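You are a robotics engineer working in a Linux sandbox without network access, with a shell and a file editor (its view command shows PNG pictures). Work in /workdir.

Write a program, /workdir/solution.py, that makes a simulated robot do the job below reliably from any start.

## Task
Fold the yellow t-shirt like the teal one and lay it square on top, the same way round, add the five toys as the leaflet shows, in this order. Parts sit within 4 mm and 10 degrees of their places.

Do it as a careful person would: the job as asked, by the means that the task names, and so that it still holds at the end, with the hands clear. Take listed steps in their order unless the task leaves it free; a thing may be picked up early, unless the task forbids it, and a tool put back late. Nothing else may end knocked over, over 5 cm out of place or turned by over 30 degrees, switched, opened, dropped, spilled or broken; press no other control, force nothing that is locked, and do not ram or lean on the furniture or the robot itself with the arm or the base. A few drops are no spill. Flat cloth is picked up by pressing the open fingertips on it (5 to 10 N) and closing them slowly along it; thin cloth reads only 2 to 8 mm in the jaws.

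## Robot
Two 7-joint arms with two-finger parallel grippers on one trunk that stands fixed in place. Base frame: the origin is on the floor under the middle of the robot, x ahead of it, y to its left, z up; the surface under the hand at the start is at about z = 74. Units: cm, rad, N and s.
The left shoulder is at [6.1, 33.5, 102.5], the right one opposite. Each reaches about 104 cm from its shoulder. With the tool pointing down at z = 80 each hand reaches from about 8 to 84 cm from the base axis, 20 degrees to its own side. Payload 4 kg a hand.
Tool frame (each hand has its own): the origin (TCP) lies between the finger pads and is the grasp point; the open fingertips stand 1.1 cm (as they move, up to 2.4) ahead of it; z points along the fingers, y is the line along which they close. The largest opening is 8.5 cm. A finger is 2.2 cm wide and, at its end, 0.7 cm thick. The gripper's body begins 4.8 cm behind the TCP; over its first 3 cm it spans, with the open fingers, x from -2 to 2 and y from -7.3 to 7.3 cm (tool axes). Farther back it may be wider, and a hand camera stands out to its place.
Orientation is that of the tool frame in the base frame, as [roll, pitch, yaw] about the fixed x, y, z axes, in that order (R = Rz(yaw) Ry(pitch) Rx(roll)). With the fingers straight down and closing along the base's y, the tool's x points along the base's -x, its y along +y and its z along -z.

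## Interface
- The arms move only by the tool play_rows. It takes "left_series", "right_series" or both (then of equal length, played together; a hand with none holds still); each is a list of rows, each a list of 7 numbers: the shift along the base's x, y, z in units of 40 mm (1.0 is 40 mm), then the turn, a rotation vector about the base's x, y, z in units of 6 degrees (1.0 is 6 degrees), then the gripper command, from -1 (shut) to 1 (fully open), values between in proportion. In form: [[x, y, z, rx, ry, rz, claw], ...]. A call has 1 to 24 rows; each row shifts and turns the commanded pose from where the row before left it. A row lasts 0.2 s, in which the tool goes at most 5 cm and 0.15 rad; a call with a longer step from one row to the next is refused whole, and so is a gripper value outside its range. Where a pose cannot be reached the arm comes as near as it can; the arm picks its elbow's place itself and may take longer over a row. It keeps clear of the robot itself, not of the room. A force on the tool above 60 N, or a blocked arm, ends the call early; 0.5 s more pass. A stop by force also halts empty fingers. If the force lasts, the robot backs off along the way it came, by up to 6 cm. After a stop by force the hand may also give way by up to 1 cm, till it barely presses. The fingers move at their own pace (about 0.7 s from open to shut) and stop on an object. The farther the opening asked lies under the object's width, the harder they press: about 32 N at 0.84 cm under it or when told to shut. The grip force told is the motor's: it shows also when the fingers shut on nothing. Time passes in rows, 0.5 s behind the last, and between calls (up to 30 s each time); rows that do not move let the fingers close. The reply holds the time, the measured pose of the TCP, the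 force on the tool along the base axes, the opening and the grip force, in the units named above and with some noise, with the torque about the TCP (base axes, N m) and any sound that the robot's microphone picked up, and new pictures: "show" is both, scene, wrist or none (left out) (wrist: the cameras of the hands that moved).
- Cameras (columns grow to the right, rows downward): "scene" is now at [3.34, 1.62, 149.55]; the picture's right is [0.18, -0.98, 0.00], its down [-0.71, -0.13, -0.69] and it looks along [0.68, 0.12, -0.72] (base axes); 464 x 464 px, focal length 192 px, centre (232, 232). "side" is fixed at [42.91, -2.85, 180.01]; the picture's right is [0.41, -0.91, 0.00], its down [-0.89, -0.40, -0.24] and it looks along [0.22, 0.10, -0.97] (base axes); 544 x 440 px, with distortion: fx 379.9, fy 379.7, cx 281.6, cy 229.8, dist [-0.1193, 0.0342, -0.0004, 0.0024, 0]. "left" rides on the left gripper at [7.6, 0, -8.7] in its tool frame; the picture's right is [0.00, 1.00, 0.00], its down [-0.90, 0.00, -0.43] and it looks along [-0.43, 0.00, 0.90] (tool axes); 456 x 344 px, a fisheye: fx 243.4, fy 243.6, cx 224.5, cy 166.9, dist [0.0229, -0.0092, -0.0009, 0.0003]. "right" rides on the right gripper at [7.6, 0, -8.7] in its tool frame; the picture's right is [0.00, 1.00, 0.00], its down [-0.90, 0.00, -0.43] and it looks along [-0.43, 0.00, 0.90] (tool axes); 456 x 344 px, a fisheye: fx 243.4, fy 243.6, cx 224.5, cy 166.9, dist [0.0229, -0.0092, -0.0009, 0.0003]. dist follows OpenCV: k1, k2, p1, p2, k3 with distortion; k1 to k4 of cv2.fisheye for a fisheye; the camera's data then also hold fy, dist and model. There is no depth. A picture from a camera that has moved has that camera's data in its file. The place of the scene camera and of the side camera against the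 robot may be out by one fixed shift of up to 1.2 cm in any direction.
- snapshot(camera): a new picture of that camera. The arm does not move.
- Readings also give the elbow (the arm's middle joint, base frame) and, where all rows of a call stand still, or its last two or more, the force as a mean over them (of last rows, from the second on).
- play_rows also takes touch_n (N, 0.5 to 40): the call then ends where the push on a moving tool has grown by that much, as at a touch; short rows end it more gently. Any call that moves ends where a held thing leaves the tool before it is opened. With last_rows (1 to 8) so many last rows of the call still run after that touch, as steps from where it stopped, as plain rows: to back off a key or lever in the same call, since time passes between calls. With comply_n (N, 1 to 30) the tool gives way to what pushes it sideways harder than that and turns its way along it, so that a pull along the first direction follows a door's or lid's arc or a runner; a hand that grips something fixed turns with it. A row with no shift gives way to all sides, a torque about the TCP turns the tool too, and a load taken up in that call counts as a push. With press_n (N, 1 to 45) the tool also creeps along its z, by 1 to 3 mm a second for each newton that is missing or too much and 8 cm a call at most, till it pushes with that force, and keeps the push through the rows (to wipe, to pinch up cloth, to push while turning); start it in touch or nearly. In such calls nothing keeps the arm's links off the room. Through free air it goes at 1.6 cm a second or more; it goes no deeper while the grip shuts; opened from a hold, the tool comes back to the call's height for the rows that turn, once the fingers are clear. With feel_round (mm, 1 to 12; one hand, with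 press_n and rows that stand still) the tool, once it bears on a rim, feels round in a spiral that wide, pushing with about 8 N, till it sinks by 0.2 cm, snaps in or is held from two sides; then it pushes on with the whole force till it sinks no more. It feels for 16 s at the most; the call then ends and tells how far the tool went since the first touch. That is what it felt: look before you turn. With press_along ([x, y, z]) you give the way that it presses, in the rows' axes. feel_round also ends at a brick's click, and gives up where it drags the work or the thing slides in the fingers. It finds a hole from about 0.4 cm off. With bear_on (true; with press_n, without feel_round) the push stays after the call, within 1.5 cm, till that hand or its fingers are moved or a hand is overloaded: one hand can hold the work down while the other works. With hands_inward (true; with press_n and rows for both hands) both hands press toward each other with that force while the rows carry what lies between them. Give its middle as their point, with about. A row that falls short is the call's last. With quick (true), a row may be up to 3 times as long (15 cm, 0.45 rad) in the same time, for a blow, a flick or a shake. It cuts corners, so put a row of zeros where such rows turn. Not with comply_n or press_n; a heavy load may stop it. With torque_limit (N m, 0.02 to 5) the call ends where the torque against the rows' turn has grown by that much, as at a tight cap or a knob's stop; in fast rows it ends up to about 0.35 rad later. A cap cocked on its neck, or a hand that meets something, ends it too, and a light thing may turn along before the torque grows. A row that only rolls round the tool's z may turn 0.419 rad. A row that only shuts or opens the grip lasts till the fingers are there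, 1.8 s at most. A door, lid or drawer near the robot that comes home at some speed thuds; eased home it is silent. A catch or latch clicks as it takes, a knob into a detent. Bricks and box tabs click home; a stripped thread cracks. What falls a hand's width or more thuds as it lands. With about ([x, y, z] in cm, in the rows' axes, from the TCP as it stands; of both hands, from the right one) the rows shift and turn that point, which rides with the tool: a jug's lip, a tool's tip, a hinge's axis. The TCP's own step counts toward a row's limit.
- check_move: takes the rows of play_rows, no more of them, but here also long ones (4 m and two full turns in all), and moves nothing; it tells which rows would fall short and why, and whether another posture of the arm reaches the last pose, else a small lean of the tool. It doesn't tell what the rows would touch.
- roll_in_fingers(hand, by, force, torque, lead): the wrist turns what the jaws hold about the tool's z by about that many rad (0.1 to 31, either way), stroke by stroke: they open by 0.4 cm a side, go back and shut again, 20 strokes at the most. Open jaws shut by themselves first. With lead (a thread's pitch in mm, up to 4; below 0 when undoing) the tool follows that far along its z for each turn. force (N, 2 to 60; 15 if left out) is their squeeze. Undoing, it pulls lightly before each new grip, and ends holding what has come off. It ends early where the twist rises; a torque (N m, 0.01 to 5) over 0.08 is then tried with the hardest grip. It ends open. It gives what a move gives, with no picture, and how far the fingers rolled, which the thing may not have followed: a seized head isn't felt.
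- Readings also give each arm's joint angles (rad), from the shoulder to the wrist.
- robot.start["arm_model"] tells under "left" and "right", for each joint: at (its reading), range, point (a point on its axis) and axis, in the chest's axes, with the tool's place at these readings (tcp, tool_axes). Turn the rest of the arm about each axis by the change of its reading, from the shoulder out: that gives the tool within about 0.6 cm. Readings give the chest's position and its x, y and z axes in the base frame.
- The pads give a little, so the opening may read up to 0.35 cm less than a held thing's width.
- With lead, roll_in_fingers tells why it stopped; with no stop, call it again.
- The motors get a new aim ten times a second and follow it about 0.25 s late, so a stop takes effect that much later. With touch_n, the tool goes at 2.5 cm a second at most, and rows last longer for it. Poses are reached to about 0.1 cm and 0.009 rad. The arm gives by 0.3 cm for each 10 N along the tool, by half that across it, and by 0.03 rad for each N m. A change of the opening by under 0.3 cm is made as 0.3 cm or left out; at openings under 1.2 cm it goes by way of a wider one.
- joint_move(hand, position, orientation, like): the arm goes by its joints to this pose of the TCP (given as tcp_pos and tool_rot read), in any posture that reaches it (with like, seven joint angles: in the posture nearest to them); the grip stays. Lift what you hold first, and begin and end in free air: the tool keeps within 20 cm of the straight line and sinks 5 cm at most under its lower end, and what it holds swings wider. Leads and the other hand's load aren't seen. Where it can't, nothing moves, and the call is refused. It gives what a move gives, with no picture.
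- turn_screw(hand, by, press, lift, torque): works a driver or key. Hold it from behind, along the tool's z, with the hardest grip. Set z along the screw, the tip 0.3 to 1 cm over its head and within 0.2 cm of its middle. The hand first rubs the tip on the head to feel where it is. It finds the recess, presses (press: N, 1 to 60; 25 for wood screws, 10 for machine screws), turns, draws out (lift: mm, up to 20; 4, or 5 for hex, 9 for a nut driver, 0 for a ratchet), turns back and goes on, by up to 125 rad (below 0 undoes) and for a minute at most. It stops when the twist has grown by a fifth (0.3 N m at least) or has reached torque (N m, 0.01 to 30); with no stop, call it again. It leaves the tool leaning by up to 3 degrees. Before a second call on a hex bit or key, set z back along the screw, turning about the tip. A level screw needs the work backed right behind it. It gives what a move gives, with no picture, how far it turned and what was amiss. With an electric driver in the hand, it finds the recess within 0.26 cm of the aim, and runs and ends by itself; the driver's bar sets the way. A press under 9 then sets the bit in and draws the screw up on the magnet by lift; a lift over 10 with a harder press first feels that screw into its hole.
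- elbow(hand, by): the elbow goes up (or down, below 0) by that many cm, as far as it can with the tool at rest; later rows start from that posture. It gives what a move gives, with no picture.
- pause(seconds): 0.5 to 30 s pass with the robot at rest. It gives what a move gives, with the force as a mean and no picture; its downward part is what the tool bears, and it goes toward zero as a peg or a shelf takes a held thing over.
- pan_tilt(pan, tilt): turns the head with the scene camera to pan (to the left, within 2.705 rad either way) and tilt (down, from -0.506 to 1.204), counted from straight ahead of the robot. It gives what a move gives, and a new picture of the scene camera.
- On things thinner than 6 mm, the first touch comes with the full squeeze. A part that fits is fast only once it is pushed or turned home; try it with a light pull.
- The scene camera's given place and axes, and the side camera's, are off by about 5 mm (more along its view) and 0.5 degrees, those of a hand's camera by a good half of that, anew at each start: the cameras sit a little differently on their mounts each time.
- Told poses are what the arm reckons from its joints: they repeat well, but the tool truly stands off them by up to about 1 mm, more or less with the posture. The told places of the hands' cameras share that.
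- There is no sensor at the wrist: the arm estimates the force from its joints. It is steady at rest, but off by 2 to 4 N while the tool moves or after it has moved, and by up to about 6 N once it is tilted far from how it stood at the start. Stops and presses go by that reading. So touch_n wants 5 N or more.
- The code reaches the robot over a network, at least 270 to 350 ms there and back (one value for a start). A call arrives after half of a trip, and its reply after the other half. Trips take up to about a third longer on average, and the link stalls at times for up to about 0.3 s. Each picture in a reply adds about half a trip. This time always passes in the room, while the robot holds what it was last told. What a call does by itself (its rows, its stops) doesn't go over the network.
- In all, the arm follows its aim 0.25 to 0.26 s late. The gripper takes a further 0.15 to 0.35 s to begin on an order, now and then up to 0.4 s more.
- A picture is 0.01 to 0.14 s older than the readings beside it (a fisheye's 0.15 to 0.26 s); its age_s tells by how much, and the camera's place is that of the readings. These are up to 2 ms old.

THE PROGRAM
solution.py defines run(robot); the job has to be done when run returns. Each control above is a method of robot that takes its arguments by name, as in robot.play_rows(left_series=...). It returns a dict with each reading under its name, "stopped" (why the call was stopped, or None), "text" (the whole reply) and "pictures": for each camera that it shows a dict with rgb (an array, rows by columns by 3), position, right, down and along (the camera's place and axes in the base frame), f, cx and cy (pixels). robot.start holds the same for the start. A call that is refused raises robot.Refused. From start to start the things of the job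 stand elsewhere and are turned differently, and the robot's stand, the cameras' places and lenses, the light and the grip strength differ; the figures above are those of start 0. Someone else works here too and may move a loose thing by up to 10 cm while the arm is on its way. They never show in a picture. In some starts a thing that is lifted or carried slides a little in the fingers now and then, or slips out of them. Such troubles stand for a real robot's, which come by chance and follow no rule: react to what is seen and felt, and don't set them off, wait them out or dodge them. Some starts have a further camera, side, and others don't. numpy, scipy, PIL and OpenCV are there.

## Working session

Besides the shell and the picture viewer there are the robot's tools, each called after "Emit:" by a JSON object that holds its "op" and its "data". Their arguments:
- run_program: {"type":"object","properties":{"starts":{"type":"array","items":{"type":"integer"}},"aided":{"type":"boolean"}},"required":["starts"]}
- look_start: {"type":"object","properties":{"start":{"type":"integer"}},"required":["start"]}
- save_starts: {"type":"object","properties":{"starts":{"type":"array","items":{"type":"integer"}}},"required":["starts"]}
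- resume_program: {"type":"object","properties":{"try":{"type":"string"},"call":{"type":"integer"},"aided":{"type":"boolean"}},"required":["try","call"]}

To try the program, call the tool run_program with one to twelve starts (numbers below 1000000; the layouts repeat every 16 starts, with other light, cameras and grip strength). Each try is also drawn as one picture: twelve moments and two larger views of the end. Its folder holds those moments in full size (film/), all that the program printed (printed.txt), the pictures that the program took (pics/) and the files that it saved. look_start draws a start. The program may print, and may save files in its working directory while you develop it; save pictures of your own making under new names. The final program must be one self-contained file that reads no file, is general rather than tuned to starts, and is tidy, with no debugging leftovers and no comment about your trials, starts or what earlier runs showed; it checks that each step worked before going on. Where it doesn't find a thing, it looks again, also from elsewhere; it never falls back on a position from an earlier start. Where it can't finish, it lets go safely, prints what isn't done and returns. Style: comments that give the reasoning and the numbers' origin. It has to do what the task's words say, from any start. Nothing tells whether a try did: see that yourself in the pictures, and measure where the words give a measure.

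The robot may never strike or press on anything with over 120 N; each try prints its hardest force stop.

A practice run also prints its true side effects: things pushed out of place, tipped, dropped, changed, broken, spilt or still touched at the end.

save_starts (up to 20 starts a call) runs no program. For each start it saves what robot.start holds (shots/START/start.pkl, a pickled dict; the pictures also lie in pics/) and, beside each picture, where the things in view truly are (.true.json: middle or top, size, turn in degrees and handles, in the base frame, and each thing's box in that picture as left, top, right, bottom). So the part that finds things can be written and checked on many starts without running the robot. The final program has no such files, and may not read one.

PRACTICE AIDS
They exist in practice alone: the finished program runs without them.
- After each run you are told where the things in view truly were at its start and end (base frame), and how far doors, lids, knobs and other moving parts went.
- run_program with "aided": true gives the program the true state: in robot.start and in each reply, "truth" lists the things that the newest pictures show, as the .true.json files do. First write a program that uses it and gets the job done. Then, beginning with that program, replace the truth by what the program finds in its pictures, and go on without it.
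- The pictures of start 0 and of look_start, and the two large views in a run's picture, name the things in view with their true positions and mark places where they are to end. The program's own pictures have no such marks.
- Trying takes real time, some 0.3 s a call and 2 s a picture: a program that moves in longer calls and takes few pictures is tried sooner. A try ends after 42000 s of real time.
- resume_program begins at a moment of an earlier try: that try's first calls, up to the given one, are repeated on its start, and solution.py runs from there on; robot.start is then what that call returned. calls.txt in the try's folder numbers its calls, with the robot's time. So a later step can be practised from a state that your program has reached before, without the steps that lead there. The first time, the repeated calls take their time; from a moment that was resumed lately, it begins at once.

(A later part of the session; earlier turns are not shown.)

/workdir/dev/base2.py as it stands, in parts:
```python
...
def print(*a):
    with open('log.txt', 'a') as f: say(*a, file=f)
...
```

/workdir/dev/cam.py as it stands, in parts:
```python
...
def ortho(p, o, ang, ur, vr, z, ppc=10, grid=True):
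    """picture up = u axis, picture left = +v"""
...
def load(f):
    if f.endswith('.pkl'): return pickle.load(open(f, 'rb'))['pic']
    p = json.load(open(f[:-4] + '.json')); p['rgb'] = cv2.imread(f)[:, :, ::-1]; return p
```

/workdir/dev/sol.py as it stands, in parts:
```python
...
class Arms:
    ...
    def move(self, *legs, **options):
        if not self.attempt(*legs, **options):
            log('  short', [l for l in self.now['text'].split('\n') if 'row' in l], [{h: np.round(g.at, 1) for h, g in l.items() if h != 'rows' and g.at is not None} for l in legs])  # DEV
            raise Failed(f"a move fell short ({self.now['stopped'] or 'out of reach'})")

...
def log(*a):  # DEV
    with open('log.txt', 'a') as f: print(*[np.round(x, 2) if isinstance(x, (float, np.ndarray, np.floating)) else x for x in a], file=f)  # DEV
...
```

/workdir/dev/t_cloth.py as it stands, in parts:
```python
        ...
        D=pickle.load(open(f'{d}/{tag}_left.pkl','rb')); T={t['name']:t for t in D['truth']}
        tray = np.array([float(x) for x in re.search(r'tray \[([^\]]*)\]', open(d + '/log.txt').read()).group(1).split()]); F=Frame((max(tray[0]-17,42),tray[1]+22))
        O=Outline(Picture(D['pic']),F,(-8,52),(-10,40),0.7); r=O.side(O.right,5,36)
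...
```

Emit:
{"op": "run_program", "data": {"starts": [0,1,2,4,5,7,8,9,11,12,13,14], "aided": true}}

```text
start 0: the program ran to its end; ended at 140 s after 52 calls; force stops 0; side effects: none; picture: runs/008_start0/film.png
truly, at the start (base frame, cm): yellow t-shirt middle [77.9, 41.2, 74.2], its own corners (two of the hem, then the upper outer ends) [[54.2, 25.4, 74.2], [55.4, 58.7, 74.2], [90.2, 66.0, 74.3], [88.5, 15.6, 74.3]], the middle of its top edge [98.1, 40.5, 74.2], 100% lying open; bubble bottle middle [62.8, -26.8, 78.6], turned 46.0 degrees; kaleidoscope middle [76.6, -32.7, 79.2], turned 96.0 degrees; dough tub middle [51.0, -34.8, 77.3], turned 103.0 degrees; sidewalk chalk middle [72.3, -27.2, 78.5], turned -17.0 degrees; bead tube middle [64.9, -35.9, 77.9], turned -39.0 degrees; folded teal t-shirt middle [64.9, -2.3, 75.4], turned -90.0 degrees; gift tray middle [65.0, -5.5, 75.8], turned -90.0 degrees
truly, at the end (base frame, cm): yellow t-shirt middle [63.8, -2.0, 77.9], its own corners (two of the hem, then the upper outer ends) [[71.5, 2.0, 77.7], [74.2, -7.1, 77.1], [68.0, 1.6, 78.1], [71.0, -4.6, 77.0]], the middle of its top edge [74.9, -3.3, 76.9], 27% lying open; bubble bottle middle [62.8, -26.8, 78.6], turned 46.0 degrees; kaleidoscope middle [76.6, -32.7, 79.2], turned 96.0 degrees; dough tub middle [51.0, -34.8, 77.3], turned 103.0 degrees; sidewalk chalk middle [72.3, -27.2, 78.5], turned -17.0 degrees; bead tube middle [64.9, -35.9, 77.9], turned -39.0 degrees; folded teal t-shirt middle [64.9, -2.3, 75.4], turned -90.0 degrees; gift tray middle [65.0, -5.5, 75.8], turned -90.0 degrees; gift tray leaflet middle [97.6, -9.5, 87.3], turned -102.0 degrees

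start 1: the program ran to its end; ended at 80 s after 27 calls; force stops 1, the hardest at 60 N; side effects: gift shirt is still touched; picture: runs/008_start1/film.png
truly, at the start (base frame, cm): yellow t-shirt middle [68.3, 42.2, 74.2], its own corners (two of the hem, then the upper outer ends) [[48.4, 21.8, 74.2], [42.6, 54.6, 74.2], [75.2, 69.1, 74.3], [84.0, 19.4, 74.3]], the middle of its top edge [88.3, 45.8, 74.2], 100% lying open; bubble bottle middle [49.7, -26.0, 78.6], turned -110.0 degrees; kaleidoscope middle [56.4, -28.3, 79.2], turned 142.0 degrees; dough tub middle [55.9, -39.9, 77.3], turned -31.0 degrees; sidewalk chalk middle [44.0, -27.5, 78.5], turned -125.0 degrees; bead tube middle [39.0, -38.1, 77.9], turned -78.0 degrees; folded teal t-shirt middle [54.9, -2.3, 75.4], turned -90.0 degrees; gift tray middle [55.0, -5.5, 75.8], turned -90.0 degrees
truly, at the end (base frame, cm): yellow t-shirt middle [64.4, 32.5, 74.5], its own corners (two of the hem, then the upper outer ends) [[42.8, 43.1, 76.0], [41.3, 31.5, 74.2], [76.1, 36.5, 74.6], [77.1, 45.5, 75.6]], the middle of its top edge [84.1, 28.7, 74.2], 67% lying open; bubble bottle middle [49.7, -26.0, 78.6], turned -110.0 degrees; kaleidoscope middle [56.4, -28.3, 79.2], turned 142.0 degrees; dough tub middle [55.9, -39.9, 77.3], turned -31.0 degrees; sidewalk chalk middle [44.0, -27.5, 78.5], turned -125.0 degrees; bead tube middle [39.0, -38.1, 77.9], turned -78.0 degrees; folded teal t-shirt middle [54.9, -2.3, 75.4], turned -90.0 degrees
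FAILED a move fell short (stopped in row 1 (right hand): the force on the tool passed its limit at 60 N (the readings are from after the stop); the commanded pose is now the measured one)

start 2: the program ran to its end; ended at 205 s after 75 calls; force stops 0; side effects: none; picture: runs/008_start2/film.png
truly, at the start (base frame, cm): yellow t-shirt middle [70.1, 43.5, 74.2], its own corners (two of the hem, then the upper outer ends) [[45.9, 28.3, 74.2], [48.0, 61.5, 74.2], [83.1, 68.0, 74.3], [80.0, 17.6, 74.3]], the middle of its top edge [90.3, 42.2, 74.2], 100% lying open; bubble bottle middle [67.3, -29.6, 78.6], turned 159.0 degrees; kaleidoscope middle [72.1, -36.3, 79.2], turned 60.0 degrees; dough tub middle [47.2, -28.9, 77.3], turned 53.0 degrees; sidewalk chalk middle [64.6, -41.2, 78.5], turned 164.0 degrees; bead tube middle [45.0, -38.3, 77.9], turned -122.0 degrees; folded teal t-shirt middle [59.9, -2.3, 75.4], turned -90.0 degrees; gift tray middle [60.0, -5.5, 75.8], turned -90.0 degrees
truly, at the end (base frame, cm): yellow t-shirt middle [58.9, -3.5, 78.2], its own corners (two of the hem, then the upper outer ends) [[61.1, 0.1, 77.7], [66.2, -7.6, 76.6], [67.3, -1.8, 76.6], [67.4, -1.4, 77.9]], the middle of its top edge [71.5, -4.1, 75.9], 32% lying open; bubble bottle middle [67.3, -29.6, 78.6], turned 159.0 degrees; kaleidoscope middle [72.1, -36.3, 79.2], turned 60.0 degrees; dough tub middle [47.2, -28.9, 77.3], turned 53.0 degrees; sidewalk chalk middle [64.6, -41.2, 78.5], turned 164.0 degrees; bead tube middle [45.0, -38.3, 77.9], turned -122.0 degrees; folded teal t-shirt middle [59.9, -2.3, 75.4], turned -90.0 degrees; gift tray middle [60.0, -5.5, 75.8], turned -90.0 degrees; gift tray leaflet middle [90.9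, -13.1, 87.3], turned -76.0 degrees

start 4: the program ran to its end; ended at 77 s after 28 calls; force stops 1, the hardest at 60 N; side effects: gift shirt is still touched; picture: runs/008_start4/film.png
truly, at the start (base frame, cm): yellow t-shirt middle [65.6, 42.5, 74.2], its own corners (two of the hem, then the upper outer ends) [[42.8, 25.4, 74.2], [42.1, 58.6, 74.2], [76.5, 68.0, 74.3], [77.7, 17.6, 74.3]], the middle of its top edge [85.9, 43.0, 74.2], 100% lying open; bubble bottle middle [55.7, -39.6, 78.6], turned -25.0 degrees; kaleidoscope middle [64.1, -25.6, 79.2], turned 54.0 degrees; dough tub middle [46.0, -35.2, 77.3], turned 38.0 degrees; sidewalk chalk middle [70.8, -31.2, 78.5], turned 23.0 degrees; bead tube middle [55.1, -27.9, 77.9], turned 155.0 degrees; folded teal t-shirt middle [54.9, -2.3, 75.4], turned -90.0 degrees; gift tray middle [55.0, -5.5, 75.8], turned -90.0 degrees
truly, at the end (base frame, cm): yellow t-shirt middle [63.5, 32.2, 74.6], its own corners (two of the hem, then the upper outer ends) [[41.9, 43.3, 75.3], [39.8, 29.6, 74.2], [74.7, 36.3, 74.2], [77.0, 45.5, 75.6]], the middle of its top edge [83.1, 28.5, 74.2], 67% lying open; bubble bottle middle [55.7, -39.6, 78.6], turned -25.0 degrees; kaleidoscope middle [64.1, -25.6, 79.2], turned 54.0 degrees; dough tub middle [46.0, -35.2, 77.3], turned 38.0 degrees; sidewalk chalk middle [70.8, -31.2, 78.5], turned 23.0 degrees; bead tube middle [55.1, -27.9, 77.9], turned 155.0 degrees; folded teal t-shirt middle [54.9, -2.3, 75.4], turned -90.0 degrees; gift tray leaflet middle [90.3, -8.2, 87.3], turned -85.0 degrees
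FAILED a move fell short (stopped in row 1 (right hand): the force on the tool passed its limit at 60 N (the readings are from after the stop); the commanded pose is now the measured one)

start 5: the program ran to its end; ended at 128 s after 46 calls; force stops 0; side effects: none; picture: runs/008_start5/film.png
truly, at the start (base frame, cm): yellow t-shirt middle [72.8, 36.1, 74.2], its own corners (two of the hem, then the upper outer ends) [[50.2, 18.8, 74.2], [49.1, 52.0, 74.2], [83.5, 61.7, 74.3], [85.1, 11.3, 74.3]], the middle of its top edge [93.1, 36.8, 74.2], 100% lying open; bubble bottle middle [75.5, -45.8, 78.6], turned 70.0 degrees; kaleidoscope middle [46.2, -46.8, 79.2], turned 7.0 degrees; dough tub middle [58.5, -46.2, 77.3], turned 87.0 degrees; sidewalk chalk middle [54.5, -39.2, 78.5], turned -77.0 degrees; bead tube middle [73.0, -38.0, 77.9], turned 54.0 degrees; folded teal t-shirt middle [59.9, -12.3, 75.4], turned -90.0 degrees; gift tray middle [60.0, -15.5, 75.8], turned -90.0 degrees
truly, at the end (base frame, cm): yellow t-shirt middle [59.3, -12.6, 77.9], its own corners (two of the hem, then the upper outer ends) [[67.6, -8.8, 77.0], [70.0, -14.6, 76.9], [67.5, -8.4, 77.3], [65.3, -15.5, 78.6]], the middle of its top edge [69.7, -13.3, 77.0], 27% lying open; bubble bottle middle [75.5, -45.8, 78.6], turned 70.0 degrees; kaleidoscope middle [46.2, -46.8, 79.2], turned 7.0 degrees; dough tub middle [58.5, -46.2, 77.3], turned 87.0 degrees; sidewalk chalk middle [54.5, -39.2, 78.5], turned -77.0 degrees; bead tube middle [73.0, -38.0, 77.9], turned 54.0 degrees; gift tray middle [60.0, -15.5, 75.8], turned -90.0 degrees; folded teal t-shirt middle [59.9, -12.3, 75.4], turned -90.0 degrees; gift tray leaflet middle [90.3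, -21.0, 87.3], turned -92.0 degrees
FAILED a move fell short (out of reach)

start 7: the program ran to its end; ended at 134 s after 46 calls; force stops 0; side effects: none; picture: runs/008_start7/film.png
truly, at the start (base frame, cm): yellow t-shirt middle [67.6, 33.2, 74.2], its own corners (two of the hem, then the upper outer ends) [[45.0, 15.9, 74.2], [44.0, 49.2, 74.2], [78.3, 58.8, 74.3], [79.8, 8.4, 74.3]], the middle of its top edge [87.9, 33.9, 74.2], 100% lying open; bubble bottle middle [54.6, -42.5, 78.6], turned 127.0 degrees; kaleidoscope middle [58.4, -35.6, 79.2], turned 28.0 degrees; dough tub middle [60.9, -50.2, 77.3], turned -94.0 degrees; sidewalk chalk middle [44.7, -46.5, 78.5], turned -154.0 degrees; bead tube middle [77.0, -47.9, 77.9], turned -77.0 degrees; folded teal t-shirt middle [59.9, -12.3, 75.4], turned -90.0 degrees; gift tray middle [60.0, -15.5, 75.8], turned -90.0 degrees; smoke stack middle [79.0, -74.5, 75.5], turned -90.0 degrees
truly, at the end (base frame, cm): yellow t-shirt middle [59.1, -12.9, 78.0], its own corners (two of the hem, then the upper outer ends) [[65.1, -8.8, 77.9], [66.9, -15.1, 76.6], [66.3, -14.8, 78.4], [67.7, -14.4, 78.1]], the middle of its top edge [71.3, -12.6, 76.6], 28% lying open; bubble bottle middle [54.6, -42.5, 78.6], turned 127.0 degrees; kaleidoscope middle [58.4, -35.6, 79.2], turned 28.0 degrees; dough tub middle [60.9, -50.2, 77.3], turned -94.0 degrees; sidewalk chalk middle [44.7, -46.5, 78.5], turned -154.0 degrees; bead tube middle [77.0, -47.9, 77.9], turned -77.0 degrees; gift tray middle [60.0, -15.5, 75.8], turned -90.0 degrees; folded teal t-shirt middle [59.9, -12.3, 75.4], turned -90.0 degrees
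FAILED a move fell short (out of reach)

start 8: the program ran to its end; ended at 143 s after 52 calls; force stops 0; side effects: none; picture: runs/008_start8/film.png
truly, at the start (base frame, cm): yellow t-shirt middle [66.7, 29.1, 74.2], its own corners (two of the hem, then the upper outer ends) [[42.9, 13.4, 74.2], [44.3, 46.7, 74.2], [79.2, 53.8, 74.3], [77.1, 3.4, 74.3]], the middle of its top edge [87.0, 28.3, 74.2], 100% lying open; bubble bottle middle [53.3, -46.8, 78.6], turned 110.0 degrees; kaleidoscope middle [63.5, -40.4, 79.2], turned -35.0 degrees; dough tub middle [65.3, -48.2, 77.3], turned 132.0 degrees; sidewalk chalk middle [65.1, -34.8, 78.5], turned 180.0 degrees; bead tube middle [46.2, -48.8, 77.9], turned 55.0 degrees; folded teal t-shirt middle [59.9, -12.3, 75.4], turned -90.0 degrees; gift tray middle [60.0, -15.5, 75.8], turned -90.0 degrees; smoke stack middle [79.0, -74.5, 75.5], turned -90.0 degrees; engine boiler middle [72.0, -81.8, 76.7], turned -84.0 degrees
truly, at the end (base frame, cm): yellow t-shirt middle [58.2, -11.6, 78.2], its own corners (two of the hem, then the upper outer ends) [[64.1, -5.7, 76.7], [67.2, -16.0, 76.6], [64.1, -13.1, 78.6], [65.5, -12.7, 77.8]], the middle of its top edge [70.0, -12.3, 76.6], 29% lying open; bubble bottle middle [53.3, -46.8, 78.6], turned 110.0 degrees; kaleidoscope middle [63.5, -40.4, 79.2], turned -35.0 degrees; dough tub middle [65.3, -48.2, 77.3], turned 132.0 degrees; sidewalk chalk middle [65.1, -34.8, 78.5], turned 180.0 degrees; bead tube middle [46.2, -48.8, 77.9], turned 55.0 degrees; folded teal t-shirt middle [59.9, -12.3, 75.4], turned -90.0 degrees; gift tray middle [60.0, -15.5, 75.8], turned -90.0 degrees

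start 9: the program ran to its end; ended at 144 s after 51 calls; force stops 0; side effects: none; picture: runs/008_start9/film.png
truly, at the start (base frame, cm): yellow t-shirt middle [73.8, 36.0, 74.2], its own corners (two of the hem, then the upper outer ends) [[50.2, 20.0, 74.2], [51.1, 53.3, 74.2], [86.0, 60.9, 74.3], [84.5, 10.5, 74.3]], the middle of its top edge [94.1, 35.4, 74.2], 100% lying open; bubble bottle middle [50.0, -30.4, 78.6], turned 4.0 degrees; kaleidoscope middle [59.1, -33.3, 79.2], turned 80.0 degrees; dough tub middle [64.9, -41.5, 77.3], turned -106.0 degrees; sidewalk chalk middle [72.1, -37.7, 78.5], turned -121.0 degrees; bead tube middle [79.3, -43.6, 77.9], turned -14.0 degrees; folded teal t-shirt middle [59.9, -7.3, 75.4], turned -90.0 degrees; gift tray middle [60.0, -10.5, 75.8], turned -90.0 degrees
truly, at the end (base frame, cm): yellow t-shirt middle [59.4, -7.5, 77.9], its own corners (two of the hem, then the upper outer ends) [[66.3, -4.3, 76.8], [66.2, -9.3, 76.6], [66.8, -10.0, 77.9], [64.2, -10.3, 78.9]], the middle of its top edge [71.1, -7.2, 76.7], 28% lying open; bubble bottle middle [50.0, -30.4, 78.6], turned 4.0 degrees; kaleidoscope middle [59.1, -33.3, 79.2], turned 80.0 degrees; dough tub middle [64.9, -41.5, 77.3], turned -106.0 degrees; sidewalk chalk middle [72.1, -37.7, 78.5], turned -121.0 degrees; bead tube middle [79.3, -43.6, 77.9], turned -14.0 degrees; folded teal t-shirt middle [59.9, -7.3, 75.4], turned -90.0 degrees; gift tray middle [60.0, -10.5, 75.8], turned -90.0 degrees; gift tray leaflet middle [91.7, -16.9, 87.3], turned -84.0 degrees

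start 11: the program ran to its end; ended at 175 s after 72 calls; force stops 0; side effects: none; picture: runs/008_start11/film.png
truly, at the start (base frame, cm): yellow t-shirt middle [75.4, 28.4, 74.2], its own corners (two of the hem, then the upper outer ends) [[51.4, 13.0, 74.2], [53.1, 46.2, 74.2], [88.2, 53.0, 74.3], [85.6, 2.6, 74.3]], the middle of its top edge [95.7, 27.3, 74.2], 100% lying open; bubble bottle middle [51.1, -45.7, 78.6], turned -57.0 degrees; kaleidoscope middle [71.0, -46.6, 79.2], turned 56.0 degrees; dough tub middle [60.4, -43.6, 77.3], turned -53.0 degrees; sidewalk chalk middle [50.8, -52.1, 78.5], turned -1.0 degrees; bead tube middle [67.7, -55.6, 77.9], turned 83.0 degrees; folded teal t-shirt middle [64.9, -17.3, 75.4], turned -90.0 degrees; gift tray middle [65.0, -20.5, 75.8], turned -90.0 degrees
truly, at the end (base frame, cm): yellow t-shirt middle [63.9, -17.7, 77.8], its own corners (two of the hem, then the upper outer ends) [[70.7, -15.4, 77.6], [72.6, -21.4, 76.6], [68.3, -14.0, 78.0], [71.9, -19.8, 77.2]], the middle of its top edge [75.8, -19.3, 76.6], 30% lying open; bubble bottle middle [51.1, -45.7, 78.6], turned -57.0 degrees; kaleidoscope middle [71.0, -46.6, 79.2], turned 56.0 degrees; dough tub middle [60.4, -43.6, 77.3], turned -53.0 degrees; sidewalk chalk middle [50.8, -52.1, 78.5], turned -1.0 degrees; bead tube middle [67.7, -55.6, 77.9], turned 83.0 degrees; folded teal t-shirt middle [64.9, -17.3, 75.4], turned -90.0 degrees; gift tray middle [65.0, -20.5, 75.8], turned -90.0 degrees

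start 12: the program ran to its end; ended at 101 s after 34 calls; force stops 0; side effects: none; picture: runs/008_start12/film.png
truly, at the start (base frame, cm): yellow t-shirt middle [56.4, 43.8, 74.2], its own corners (two of the hem, then the upper outer ends) [[32.2, 28.7, 74.2], [34.4, 61.9, 74.2], [69.5, 68.2, 74.3], [66.2, 17.9, 74.3]], the middle of its top edge [76.6, 42.4, 74.2], 100% lying open; bubble bottle middle [36.9, -30.4, 78.6], turned 52.0 degrees; kaleidoscope middle [43.7, -30.7, 79.2], turned -13.0 degrees; dough tub middle [63.3, -26.4, 77.3], turned -156.0 degrees; sidewalk chalk middle [59.1, -33.3, 78.5], turned 97.0 degrees; bead tube middle [53.4, -26.1, 77.9], turned -117.0 degrees; folded teal t-shirt middle [49.9, -2.3, 75.4], turned -90.0 degrees; gift tray middle [50.0, -5.5, 75.8], turned -90.0 degrees
truly, at the end (base frame, cm): yellow t-shirt middle [64.3, 25.3, 75.1], its own corners (two of the hem, then the upper outer ends) [[43.1, 26.3, 74.4], [40.8, 23.3, 74.7], [74.8, 23.2, 74.9], [77.4, 25.8, 74.7]], the middle of its top edge [83.3, 27.0, 74.2], 48% lying open; bubble bottle middle [36.9, -30.4, 78.6], turned 52.0 degrees; kaleidoscope middle [43.7, -30.7, 79.2], turned -13.0 degrees; dough tub middle [63.3, -26.4, 77.3], turned -156.0 degrees; sidewalk chalk middle [59.1, -33.3, 78.5], turned 97.0 degrees; bead tube middle [53.4, -26.1, 77.9], turned -117.0 degrees; folded teal t-shirt middle [49.9, -2.3, 75.4], turned -90.0 degrees; gift tray middle [50.0, -5.5, 75.8], turned -90.0 degrees; gift tray leaflet middle [83.8, -14.6, 87.3], turned -102.0 degrees
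FAILED a move fell short (out of reach)

start 13: the program ran to its end; ended at 65 s after 21 calls; force stops 0; side effects: none; picture: runs/008_start13/film.png
truly, at the start (base frame, cm): yellow t-shirt middle [59.9, 46.6, 74.2], its own corners (two of the hem, then the upper outer ends) [[37.0, 29.6, 74.2], [36.5, 62.9, 74.2], [71.0, 72.0, 74.3], [71.7, 21.6, 74.3]], the middle of its top edge [80.2, 46.9, 74.2], 100% lying open; bubble bottle middle [72.1, -35.1, 78.6], turned -16.0 degrees; kaleidoscope middle [52.8, -26.3, 79.2], turned -175.0 degrees; dough tub middle [38.7, -28.2, 77.3], turned -15.0 degrees; sidewalk chalk middle [35.4, -34.0, 78.5], turned 68.0 degrees; bead tube middle [59.8, -30.8, 77.9], turned 9.0 degrees; folded teal t-shirt middle [49.9, 2.7, 75.4], turned -90.0 degrees; gift tray middle [50.0, -0.5, 75.8], turned -90.0 degrees; gift tray leaflet middle [82.0, -7.7, 87.3], turned -108.0 degrees
truly, at the end (base frame, cm): yellow t-shirt middle [63.0, 36.4, 74.5], its own corners (two of the hem, then the upper outer ends) [[42.6, 44.1, 75.8], [39.4, 30.5, 74.2], [73.8, 41.0, 74.1], [76.2, 50.7, 74.9]], the middle of its top edge [82.7, 32.7, 74.2], 70% lying open; bubble bottle middle [72.1, -35.1, 78.6], turned -16.0 degrees; kaleidoscope middle [52.8, -26.3, 79.2], turned -175.0 degrees; dough tub middle [38.7, -28.2, 77.3], turned -15.0 degrees; sidewalk chalk middle [35.4, -34.0, 78.5], turned 68.0 degrees; bead tube middle [59.8, -30.8, 77.9], turned 9.0 degrees; folded teal t-shirt middle [49.9, 2.7, 75.4], turned -90.0 degrees
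FAILED a move fell short (stopped in row 10 (left hand): the arm was blocked (arm near the other arm); the commanded pose is now the measured one)

start 14: the program ran to its end; ended at 125 s after 48 calls; force stops 0; side effects: none; picture: runs/008_start14/film.png
truly, at the start (base frame, cm): yellow t-shirt middle [58.8, 33.3, 74.2], its own corners (two of the hem, then the upper outer ends) [[38.1, 13.7, 74.2], [33.6, 46.6, 74.2], [66.7, 59.9, 74.3], [73.6, 9.9, 74.3]], the middle of its top edge [78.9, 36.1, 74.2], 100% lying open; bubble bottle middle [58.5, -50.2, 78.6], turned -57.0 degrees; kaleidoscope middle [61.1, -36.0, 79.2], turned -2.0 degrees; dough tub middle [41.4, -36.5, 77.3], turned 140.0 degrees; sidewalk chalk middle [34.9, -37.6, 78.5], turned 15.0 degrees; bead tube middle [50.1, -44.8, 77.9], turned 120.0 degrees; folded teal t-shirt middle [49.9, -12.3, 75.4], turned -90.0 degrees; smoke stack middle [69.0, -74.5, 75.5], turned -90.0 degrees; gift tray middle [50.0, -15.5, 75.8], turned -90.0 degrees; engine boiler middle [62.0, -81.8, 76.7], turned -84.0 degrees; gift tray leaflet middle [82.6, -24.2, 87.3], turned -99.0 degrees; engine cab middle [70.0, -82.5, 76.3], turned -98.0 degrees
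truly, at the end (base frame, cm): yellow t-shirt middle [49.7, -12.4, 77.9], its own corners (two of the hem, then the upper outer ends) [[56.8, -6.7, 76.7], [57.8, -15.8, 77.2], [55.8, -10.9, 77.1], [57.4, -12.6, 76.9]], the middle of its top edge [61.3, -13.1, 76.5], 30% lying open; bubble bottle middle [58.5, -50.2, 78.6], turned -57.0 degrees; kaleidoscope middle [61.1, -36.0, 79.2], turned -2.0 degrees; dough tub middle [41.4, -36.5, 77.3], turned 140.0 degrees; sidewalk chalk middle [34.9, -37.6, 78.5], turned 15.0 degrees; bead tube middle [50.1, -44.8, 77.9], turned 120.0 degrees; gift tray middle [50.0, -15.5, 75.8], turned -90.0 degrees; folded teal t-shirt middle [49.9, -12.3, 75.4], turned -90.0 degrees; gift tray leaflet middle [82.6, -24.2, 87.3], turned -99.0 degrees
FAILED a move fell short (out of reach)
```

```bash
cd /workdir; for s in 0 1 2 4 5 7 8 9 11 12 13 14; do echo "== $s"; grep -vE "TRUTH|^locate|^pile|^bench|^flat|^apex |bare [0-9] " runs/008_start$s/log.txt | sed -e 's/real=[0-9]* //' -e "s/'//g" | cut -c1-260 | tail -n +2; done | grep -vE "^(laid|hang|apex2)" | head -120
```

```text
== 0
shut t=39.3 l [87.5 18.5 74.3] 0.48 3.7 r [57.2 26.7 74.1] 0.55 3.5
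flipped True [40.8  6.8] -0.8 [ 0.48 -1.34]
heading 25
shut t=75.4 l [87.  36.  74.2] 0.32 31.5 r [50.2 36.  74.2] 0.6 3.4
strip True [40.6  4.8] off 0.12 yaw 0.13 width [16.4 16.6 17.  16.8 16.8 16.8 16.4]
shut t=113.0 l [67.2 31.1 74.3] 0.89 6.1 r [67.2 19.4 74.3] 0.76 24.8
pitch 40
== 1
shut t=41.3 l [82.2 21.8 74.2] 0.4 6.6 r [50.8 23.5 74.3] 0.27 27.8
flipped True [41.38  6.4 ] -0.4 [ 0.38 -1.68]
heading 30
shut t=76.5 l [81.4 35.4 74.2] 0.53 3.6 r [44.2 35.5 74.2] 0.21 27.5
  stopped stopped in row 1 (right hand): the force on the tool passed its limit at 60 N (the readings are from after the stop); the commanded pose is now the measured one
  short [stopped in row 1 (right hand): the force on the tool passed its limit at 60 N (the readings are from after the stop); the commanded pose is now the measured one] [{left: array([81.1, 29.4, 80. ]), right: array([44.1, 28.4, 79. ])}, {left: array([81.1,
failed t=78.9 l [81.4 35.4 74.2] 0.48 3.0 r [44.3 35.5 74.3] 0.21 27.8
== 2
shut t=38.6 l [78.5 20.  74.2] 0.61 3.0 r [48.2 29.2 74.3] 0.19 26.6
flipped True [40.78  6.6 ] -0.2 [-0.01 -0.04]
heading 45
shut t=72.7 l [81.7 35.5 74.2] 0.67 3.5 r [45.1 36.  74.2] 0.19 27.3
strip True [40.92  5.4 ] off 0.23 yaw 2.34 width [15.12 15.4  15.88 16.4  17.12 17.6  17.4 ]
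shut t=110.2 l [62.  30.3 74.2] 0.35 24.0 r [62.3 18.9 74.4] 0.9 13.1
strip True [40.01  4.4 ] off -0.41 yaw 1.96 width [14.81 16.   16.4  16.4  17.2  17.4  17.6 ]
shut t=143.2 l [61.  30.1 74.2] 0.45 16.7 r [61.3 18.6 74.4] 0.7 23.9
strip True [39.66  4.  ] off -0.42 yaw 1.53 width [14.33 16.   16.2  16.6  17.2  17.4  17.6 ]
shut t=176.7 l [60.6 29.9 74.2] 0.8 3.6 r [60.9 18.5 74.4] 0.77 23.8
pitch 40
== 4
shut t=38.5 l [76.5 20.5 74.1] 0.32 19.7 r [45.8 26.8 74.1] 0.58 2.2
flipped True [40.44  6.8 ] -0.4 [ 0.09 -0.71]
heading 25
shut t=73.4 l [80.4 35.4 74.2] 0.48 3.9 r [44.2 35.6 74.1] 0.32 19.9
  stopped stopped in row 1 (right hand): the force on the tool passed its limit at 60 N (the readings are from after the stop); the commanded pose is now the measured one
  short [stopped in row 1 (right hand): the force on the tool passed its limit at 60 N (the readings are from after the stop); the commanded pose is now the measured one] [{left: array([80.1, 29.4, 80. ]), right: array([44.1, 28.4, 79. ])}, {left: array([80.1,
failed t=76.0 l [80.4 35.4 74.2] 0.48 3.2 r [44.3 35.8 74.3] 0.32 20.3
== 5
shut t=39.7 l [84.3 13.6 74.1] 0.45 6.3 r [53.5 20.2 74. ] 0.4 9.3
flipped True [41.07  7.  ] -0.2 [ 0.35 -0.01]
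heading 30
shut t=76.0 l [82.  26.1 74.1] 0.33 44.9 r [45.6 26.1 74.1] 0.35 7.1
strip True [41.49  6.4 ] off 0.19 yaw -0.25 width [14.   14.4  14.8  15.   15.4  16.09 16.4 ]
shut t=111.9 l [63.  21.5 74.4] 0.8 13.9 r [62.9 11.6 74.2] 0.75 11.9
pitch 40
  short [right hand out of reach, approached as far as the arm can: row 5 (row 5: joint 4 at its end (1 is at the shoulder); short by 1.3 cm and 0.0 rad)] [{}, {left: array([47.2, -7.2, 81. ]), right: array([ 47.2, -17.3,  81.1])}, {left: array([47.2, -7.2, 89
failed t=127.7 l [47.1 -7.2 81. ] 3.52 0.0 r [ 48.2 -17.3  80.4] 3.55 0.0
== 7
shut t=40.5 l [78.6 11.3 74.2] 0.32 13.3 r [47.7 17.7 74.1] 0.32 13.4
flipped True [40.3  7.6] -0.2 [-0.11  0.06]
heading 15
shut t=78.3 l [81.5 26.  74.2] 0.45 10.0 r [45.3 26.4 74.3] 0.35 10.8
strip True [41.04  7.6 ] off 0.56 yaw 1.54 width [15.4  15.2  15.36 15.2  14.8  15.   15.76]
shut t=115.5 l [62.2 21.6 74.2] 0.61 5.3 r [62.6 10.7 74.3] 0.8 41.5
pitch 40
  short [right hand out of reach, approached as far as the arm can: row 5 (row 5: joint 4 at its end (1 is at the shoulder); short by 1.2 cm and 0.0 rad)] [{}, {left: array([47.3, -7.1, 81. ]), right: array([ 47.3, -18.4,  81. ])}, {left: array([47.3, -7.1, 89
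failed t=133.1 l [47.2 -7.3 81. ] 3.52 0.2 r [ 48.3 -18.4  80.4] 3.55 0.1
== 8
shut t=40.1 l [76.   6.  74.2] 0.29 40.8 r [45.8 14.8 74.2] 0.43 7.7
flipped True [40.87  7.2 ] 0.85 [ 0.24 -0.43]
heading 30
shut t=75.3 l [81.6 26.2 74.2] 0.49 5.3 r [46.3 26.7 74.2] 0.29 40.5
strip True [40.75  6.  ] off 0.46 yaw 2.36 width [18.55 18.   16.05 15.8  15.8  16.6  16.25]
shut t=113.4 l [61.8 20.1 74.3] 0.81 14.1 r [62.1 10.3 74.4] 0.72 12.6
pitch 30
== 9
shut t=40.6 l [82.9 13.4 74.2] 0.27 37.1 r [52.7 21.6 74.2] 0.53 6.9
flipped True [41.16  7.6 ] -0.0 [ 0.39 -0.37]
heading 30
shut t=74.1 l [82.5 31.4 74.2] 0.3 36.3 r [45.9 31.7 74.2] 0.23 36.9
strip True [41.01  6.6 ] off 0.42 yaw 0.62 width [15.6 15.6 15.8 16.  16.  16.4 16.4]
shut t=112.1 l [62.7 26.6 74.4] 0.65 30.8 r [62.8 15.8 74.4] 0.87 11.6
pitch 40
== 11
shut t=41.1 l [84.6  5.6 74.2] 0.32 6.0 r [54.6 14.4 74.1] 0.45 8.9
flipped True [39.74  6.6 ] -0.95 [ 0.64 -0.48]
heading 5
shut t=74.6 l [85.6 20.2 74.2] 0.38 31.1 r [49.4 20.5 74.2] 0.19 42.6
strip True [39.88  5.2 ] off -0.14 yaw 1.4 width [15.52 16.   16.2  16.6  16.6  16.8  16.8 ]
shut t=113.6 l [65.9 15.4 74.4] 0.77 10.8 r [66.2  4.2 74.4] 0.77 13.6
pitch 40
pat t=145.1 l [59.7 18.4 99. ] 8.51 0.2 r [ 56.3 -23.5  77.2] 0.0 31.3
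pat t=149.6 l [59.7 18.4 99. ] 8.51 0.0 r [ 56.3 -17.5  77.1] 0.0 31.6
pat t=154.3 l [59.7 18.4 99. ] 8.51 0.1 r [ 56.4 -11.5  77.2] 0.0 31.5
pat t=160.0 l [59.6 18.4 99. ] 8.51 0.1 r [ 69.8 -11.   77.2] 0.0 31.9
pat t=164.9 l [59.6 18.4 99. ] 8.51 0.0 r [ 69.9 -24.   77.2] 0.0 31.4
== 12
shut t=37.8 l [65.3 21.  74.2] 0.45 3.2 r [35.3 30.5 74.2] 0.53 3.6
flipped True [40.63  8.  ] -0.4 [ 0.38 -0.23]
heading 25
shut t=76.2 l [80.6 37.  74.1] 0.65 2.1 r [44.1 37.2 74.3] 0.25 21.3
strip True [40.96  7.2 ] off 0.22 yaw 2.15 width [15.8  15.8  16.2  16.56 16.6  17.6  16.84]
  short ["right hand out of reach, approached as far as the arm can: row 10 (row 10: the arm would meet the robots body; short by 0.7 cm and 0.122 rad)"] [{right: array([45.7, -2.2, 96.6])}]
failed t=100.0 l [ 58.3  27.4 102.2] 8.47 0.0 r [45.5 -1.3 96.2] 8.53 0.0
== 13
shut t=40.0 l [70.3 24.8 74.1] 0.22 44.1 r [39.8 31.6 74.2] 0.37 14.2
flipped True [40.37  7.8 ] -0.6 [-0.42 -0.12]
heading 15
  stopped stopped in row 10 (left hand): the arm was blocked (arm near the other arm); the commanded pose is now the measured one
  short [stopped in row 10 (left hand): the arm was blocked (arm near the other arm); the commanded pose is now the measured one] [{left: array([80.1, 41.7, 86. ]), right: array([43.9, 41.7, 86. ])}, {left: array([80.1, 41.7, 78. ]), right: array([43.9, 41.7, 
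failed t=64.7 l [78.1 41.2 87.4] 4.03 0.1 r [43.9 39.  86.6] 3.85 0.0
== 14
shut t=40.0 l [71.8 12.6 74.2] 0.41 5.1 r [40.6 15.8 74.2] 0.37 7.1
flipped True [39.41  6.6 ] -0.8 [ 0.36 -0.27]
heading 45
shut t=74.3 l [79.5 25.2 74.2] 0.41 23.5 r [43.9 25.5 74.2] 0.31 6.0
strip True [39.56  6.2 ] off 0.39 yaw 0.59 width [15.8 16.4 15.2 15.6 16.  16.4 16.6]
shut t=108.2 l [59.8 21.  74.3] 0.68 14.8 r [60.  10.3 74.3] 0.68 16.0
pitch 20
  short [right hand out of reach, approached as far as the arm can: row 4 (row 4: joint 4 at its end (1 is at the shoulder); short by 0.5 cm and 0.0 rad)] [{}, {left: array([37.5, -7. , 81. ]), right: array([ 37.5, -17.9,  81. ])}, {left: array([37.5, -7. , 89
failed t=124.6 l [38.6 -7.  80.2] 3.54 0.0 r [ 39.1 -17.9  80. ] 3.57 0.0
```

```bash
cd /workdir; cat > dev/stage.py <<'E'
import sys, glob, re, pickle; sys.path.insert(0, 'dev')
from cam import *
# stage.py run pattern kind cols [starts]
run, pat, kind, cols = sys.argv[1], sys.argv[2], sys.argv[3], int(sys.argv[4])
ims = []
dirs = sorted(glob.glob(f'runs/{run}_start*'), key=lambda d: int(d.split('start')[1]))
if len(sys.argv) > 5: dirs = [d for d in dirs if d.split('start')[1] in sys.argv[5:]]
def vec(d, key, last=False):
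    m = re.findall(key + r' \[([^\]]*)\]', open(d + '/log.txt').read()); return np.array([float(x) for x in m[-1 if last else 0].split()])
for d in dirs:
    fs = sorted(glob.glob(f'{d}/s*_{pat}.pkl'))
    for f in fs[:1] if kind == 'table' else fs:
        p = load(f)
        if kind == 'pile':
            c = vec(d, 'pile', True); c = np.array([round((c[0] + .1) / 5) * 5 - .1, round((c[1] + 2.3) / 5) * 5 - 2.3])
            im = ortho(p, c, 0, (-16, 16), (-15, 15), 78.5, 10, grid=False)
            cv2.rectangle(im, (int((15-9.45)*10), int((16-11.45)*10)), (int((15+9.45)*10), int((16+11.45)*10)), (255, 255, 255), 1)
        elif kind == 'table':
            im = ortho(p, vec(d, 'bench'), 0, (-6, 47), (-8, 34 if 'flip' in pat else 24), 74.8, 7)
        else:
            im = p['rgb'][:, :, ::-1].copy()
            if kind != 'raw':
                a = [int(x) for x in kind.split(',')]; im = cv2.resize(im[a[1]:a[3], a[0]:a[2]], None, fx=400/(a[2]-a[0]), fy=400/(a[2]-a[0]), interpolation=cv2.INTER_CUBIC)
        cv2.putText(im, d.split('start')[1] + ' ' + f.split('/')[-1][:-4], (20, 16), 0, 0.5, (0, 0, 255), 1); ims.append(im)
Hh = max(i.shape[0] for i in ims); W = max(i.shape[1] for i in ims)
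o = np.zeros(((len(ims) + cols - 1) // cols * Hh, cols * W, 3), np.uint8)
for k, i in enumerate(ims): o[k//cols*Hh:k//cols*Hh+i.shape[0], k%cols*W:k%cols*W+i.shape[1]] = i
cv2.imwrite(f"view/{pat.replace('*','')}.png", o)
E
python dev/stage.py 008 tuck_left table 5; python dev/stage.py 008 'end_right' pile 5; tail -5 runs/008_start4/calls.txt | cut -c1-400; python - <<'E'
import pickle,glob,numpy as np
for s in (0,1,2,4,5,7,8,9,11,12,14):
    for f in sorted(glob.glob(f'/workdir/runs/008_start{s}/s*_hover_right.pkl'))[1:2]+glob.glob(f'/workdir/runs/008_start{s}/s*_apex2_scene.pkl')+(glob.glob(f'/workdir/runs/008_start{s}/s*failed*') if s in (1,4) else []):
        r=pickle.load(open(f,'rb'))['reply']; print(s,f.split('/')[-1][5:10],np.round(r['right_joint angles'],2),np.round(r['right_elbow']),r['right_ft_force'])
E
grep -h "TRUTH \(end\|patted\)" runs/008_*/log.txt | cut -c1-100; grep -h "real=" runs/008_start0/log.txt | cut -c1-30 | tr '\n' ';'
```

```text
24 62.8 s play_rows
25 64.2 s play_rows
26 73.4 s play_rows
27 76.0 s play_rows
28 76.2 s snapshot
   TRUTH end yellow t-shirt {'centre': [63.8, -2.0, 77.9], 'top_z': 80.7, 'own_corners': [[71.5, 2.0
   TRUTH end yellow t-shirt {'centre': [63.8, -17.6, 77.9], 'top_z': 80.4, 'own_corners': [[70.5, -1
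   TRUTH patted yellow t-shirt {'centre': [63.9, -17.7, 77.8], 'top_z': 80.1, 'own_corners': [[70.7,
   TRUTH end yellow t-shirt {'centre': [58.9, -3.5, 78.2], 'top_z': 81.2, 'own_corners': [[61.1, 0.1
   TRUTH end yellow t-shirt {'centre': [58.2, -11.6, 78.2], 'top_z': 80.7, 'own_corners': [[64.1, -5
   TRUTH end yellow t-shirt {'centre': [59.4, -7.5, 77.9], 'top_z': 80.3, 'own_corners': [[66.3, -4.
shut t=39.3 real=754 l [87.5 1;apex t=43.2 real=961 l [ 81.  ;laid t=48.9 real=1191 l [81.3 ;shut t=75.4 real=1930 l [87.  ;apex2 t=78.7 real=2056 l [86.5;laid t=83.5 real=2208 l [86.8 ;shut t=113.0 real=2753 l [67.2;hang t=116.5 real=2875 l [ 66.;laid t=125.4 real=3127 l [55.9;Traceback (most recent call last):
  File "<stdin>", line 4, in <module>
KeyError: 'right_joint angles'
```

View /workdir/view/tuck_left.png

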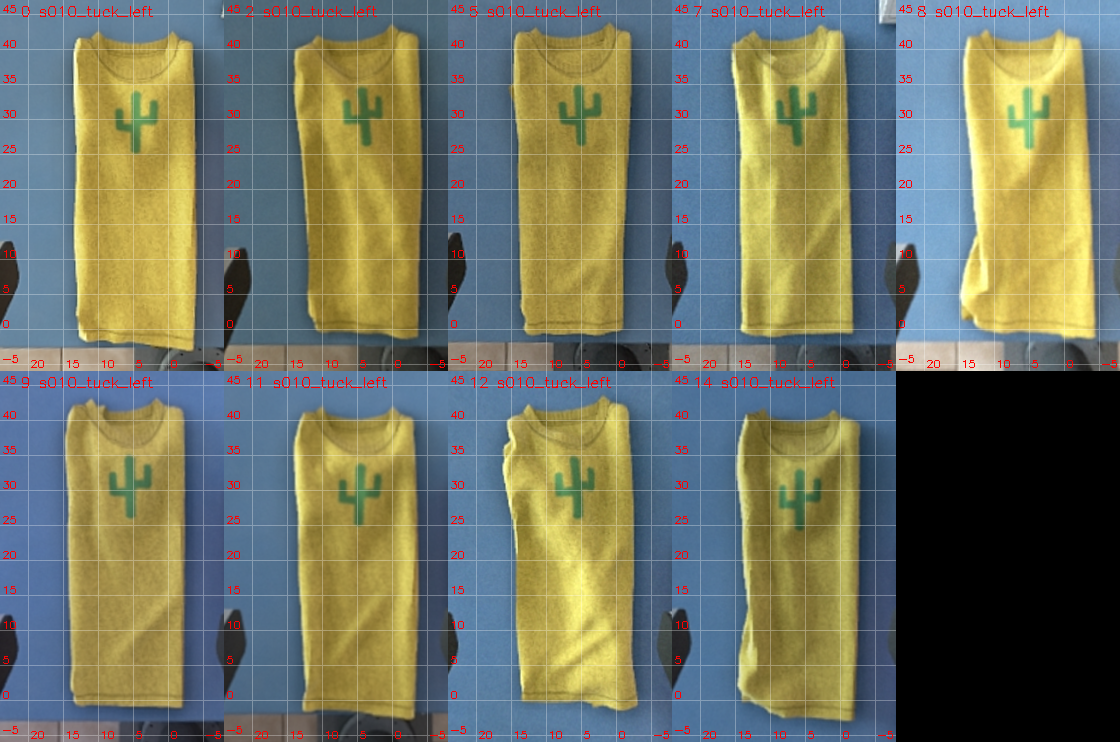

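View /workdir/view/end_right.png

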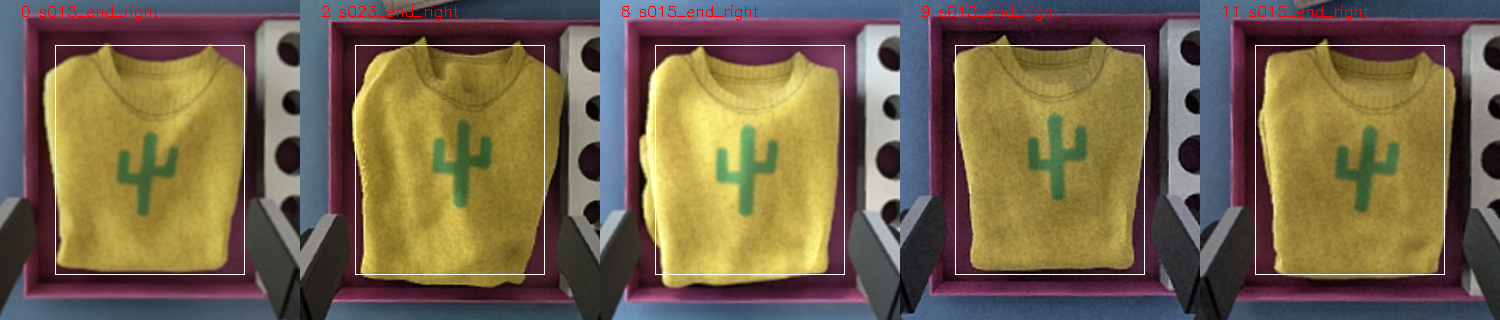

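```bash
cd /workdir
python - <<'E'
import sys; sys.path.insert(0,'dev')
from cam import *
import glob
ims=[]
for s,t in ((0,'endC'),(8,'endC'),(9,'endC'),(11,'endC'),(11,'pattedC')):
    p=load(glob.glob(f'runs/008_start{s}/s*_{t}_left.pkl')[0]); im=p['rgb'][90:230,100:350,::-1]; ims.append(cv2.resize(im,None,fx=2,fy=2,interpolation=cv2.INTER_CUBIC))
p=load(glob.glob('runs/008_start4/s*failed*')[0]); ims.append(cv2.resize(p['rgb'][130:410,0:464,::-1],(500,280)))
cv2.imwrite('view/a.png',np.vstack([np.hstack(ims[:3]),np.hstack(ims[3:])]))
E
```

```text
(no output)
```

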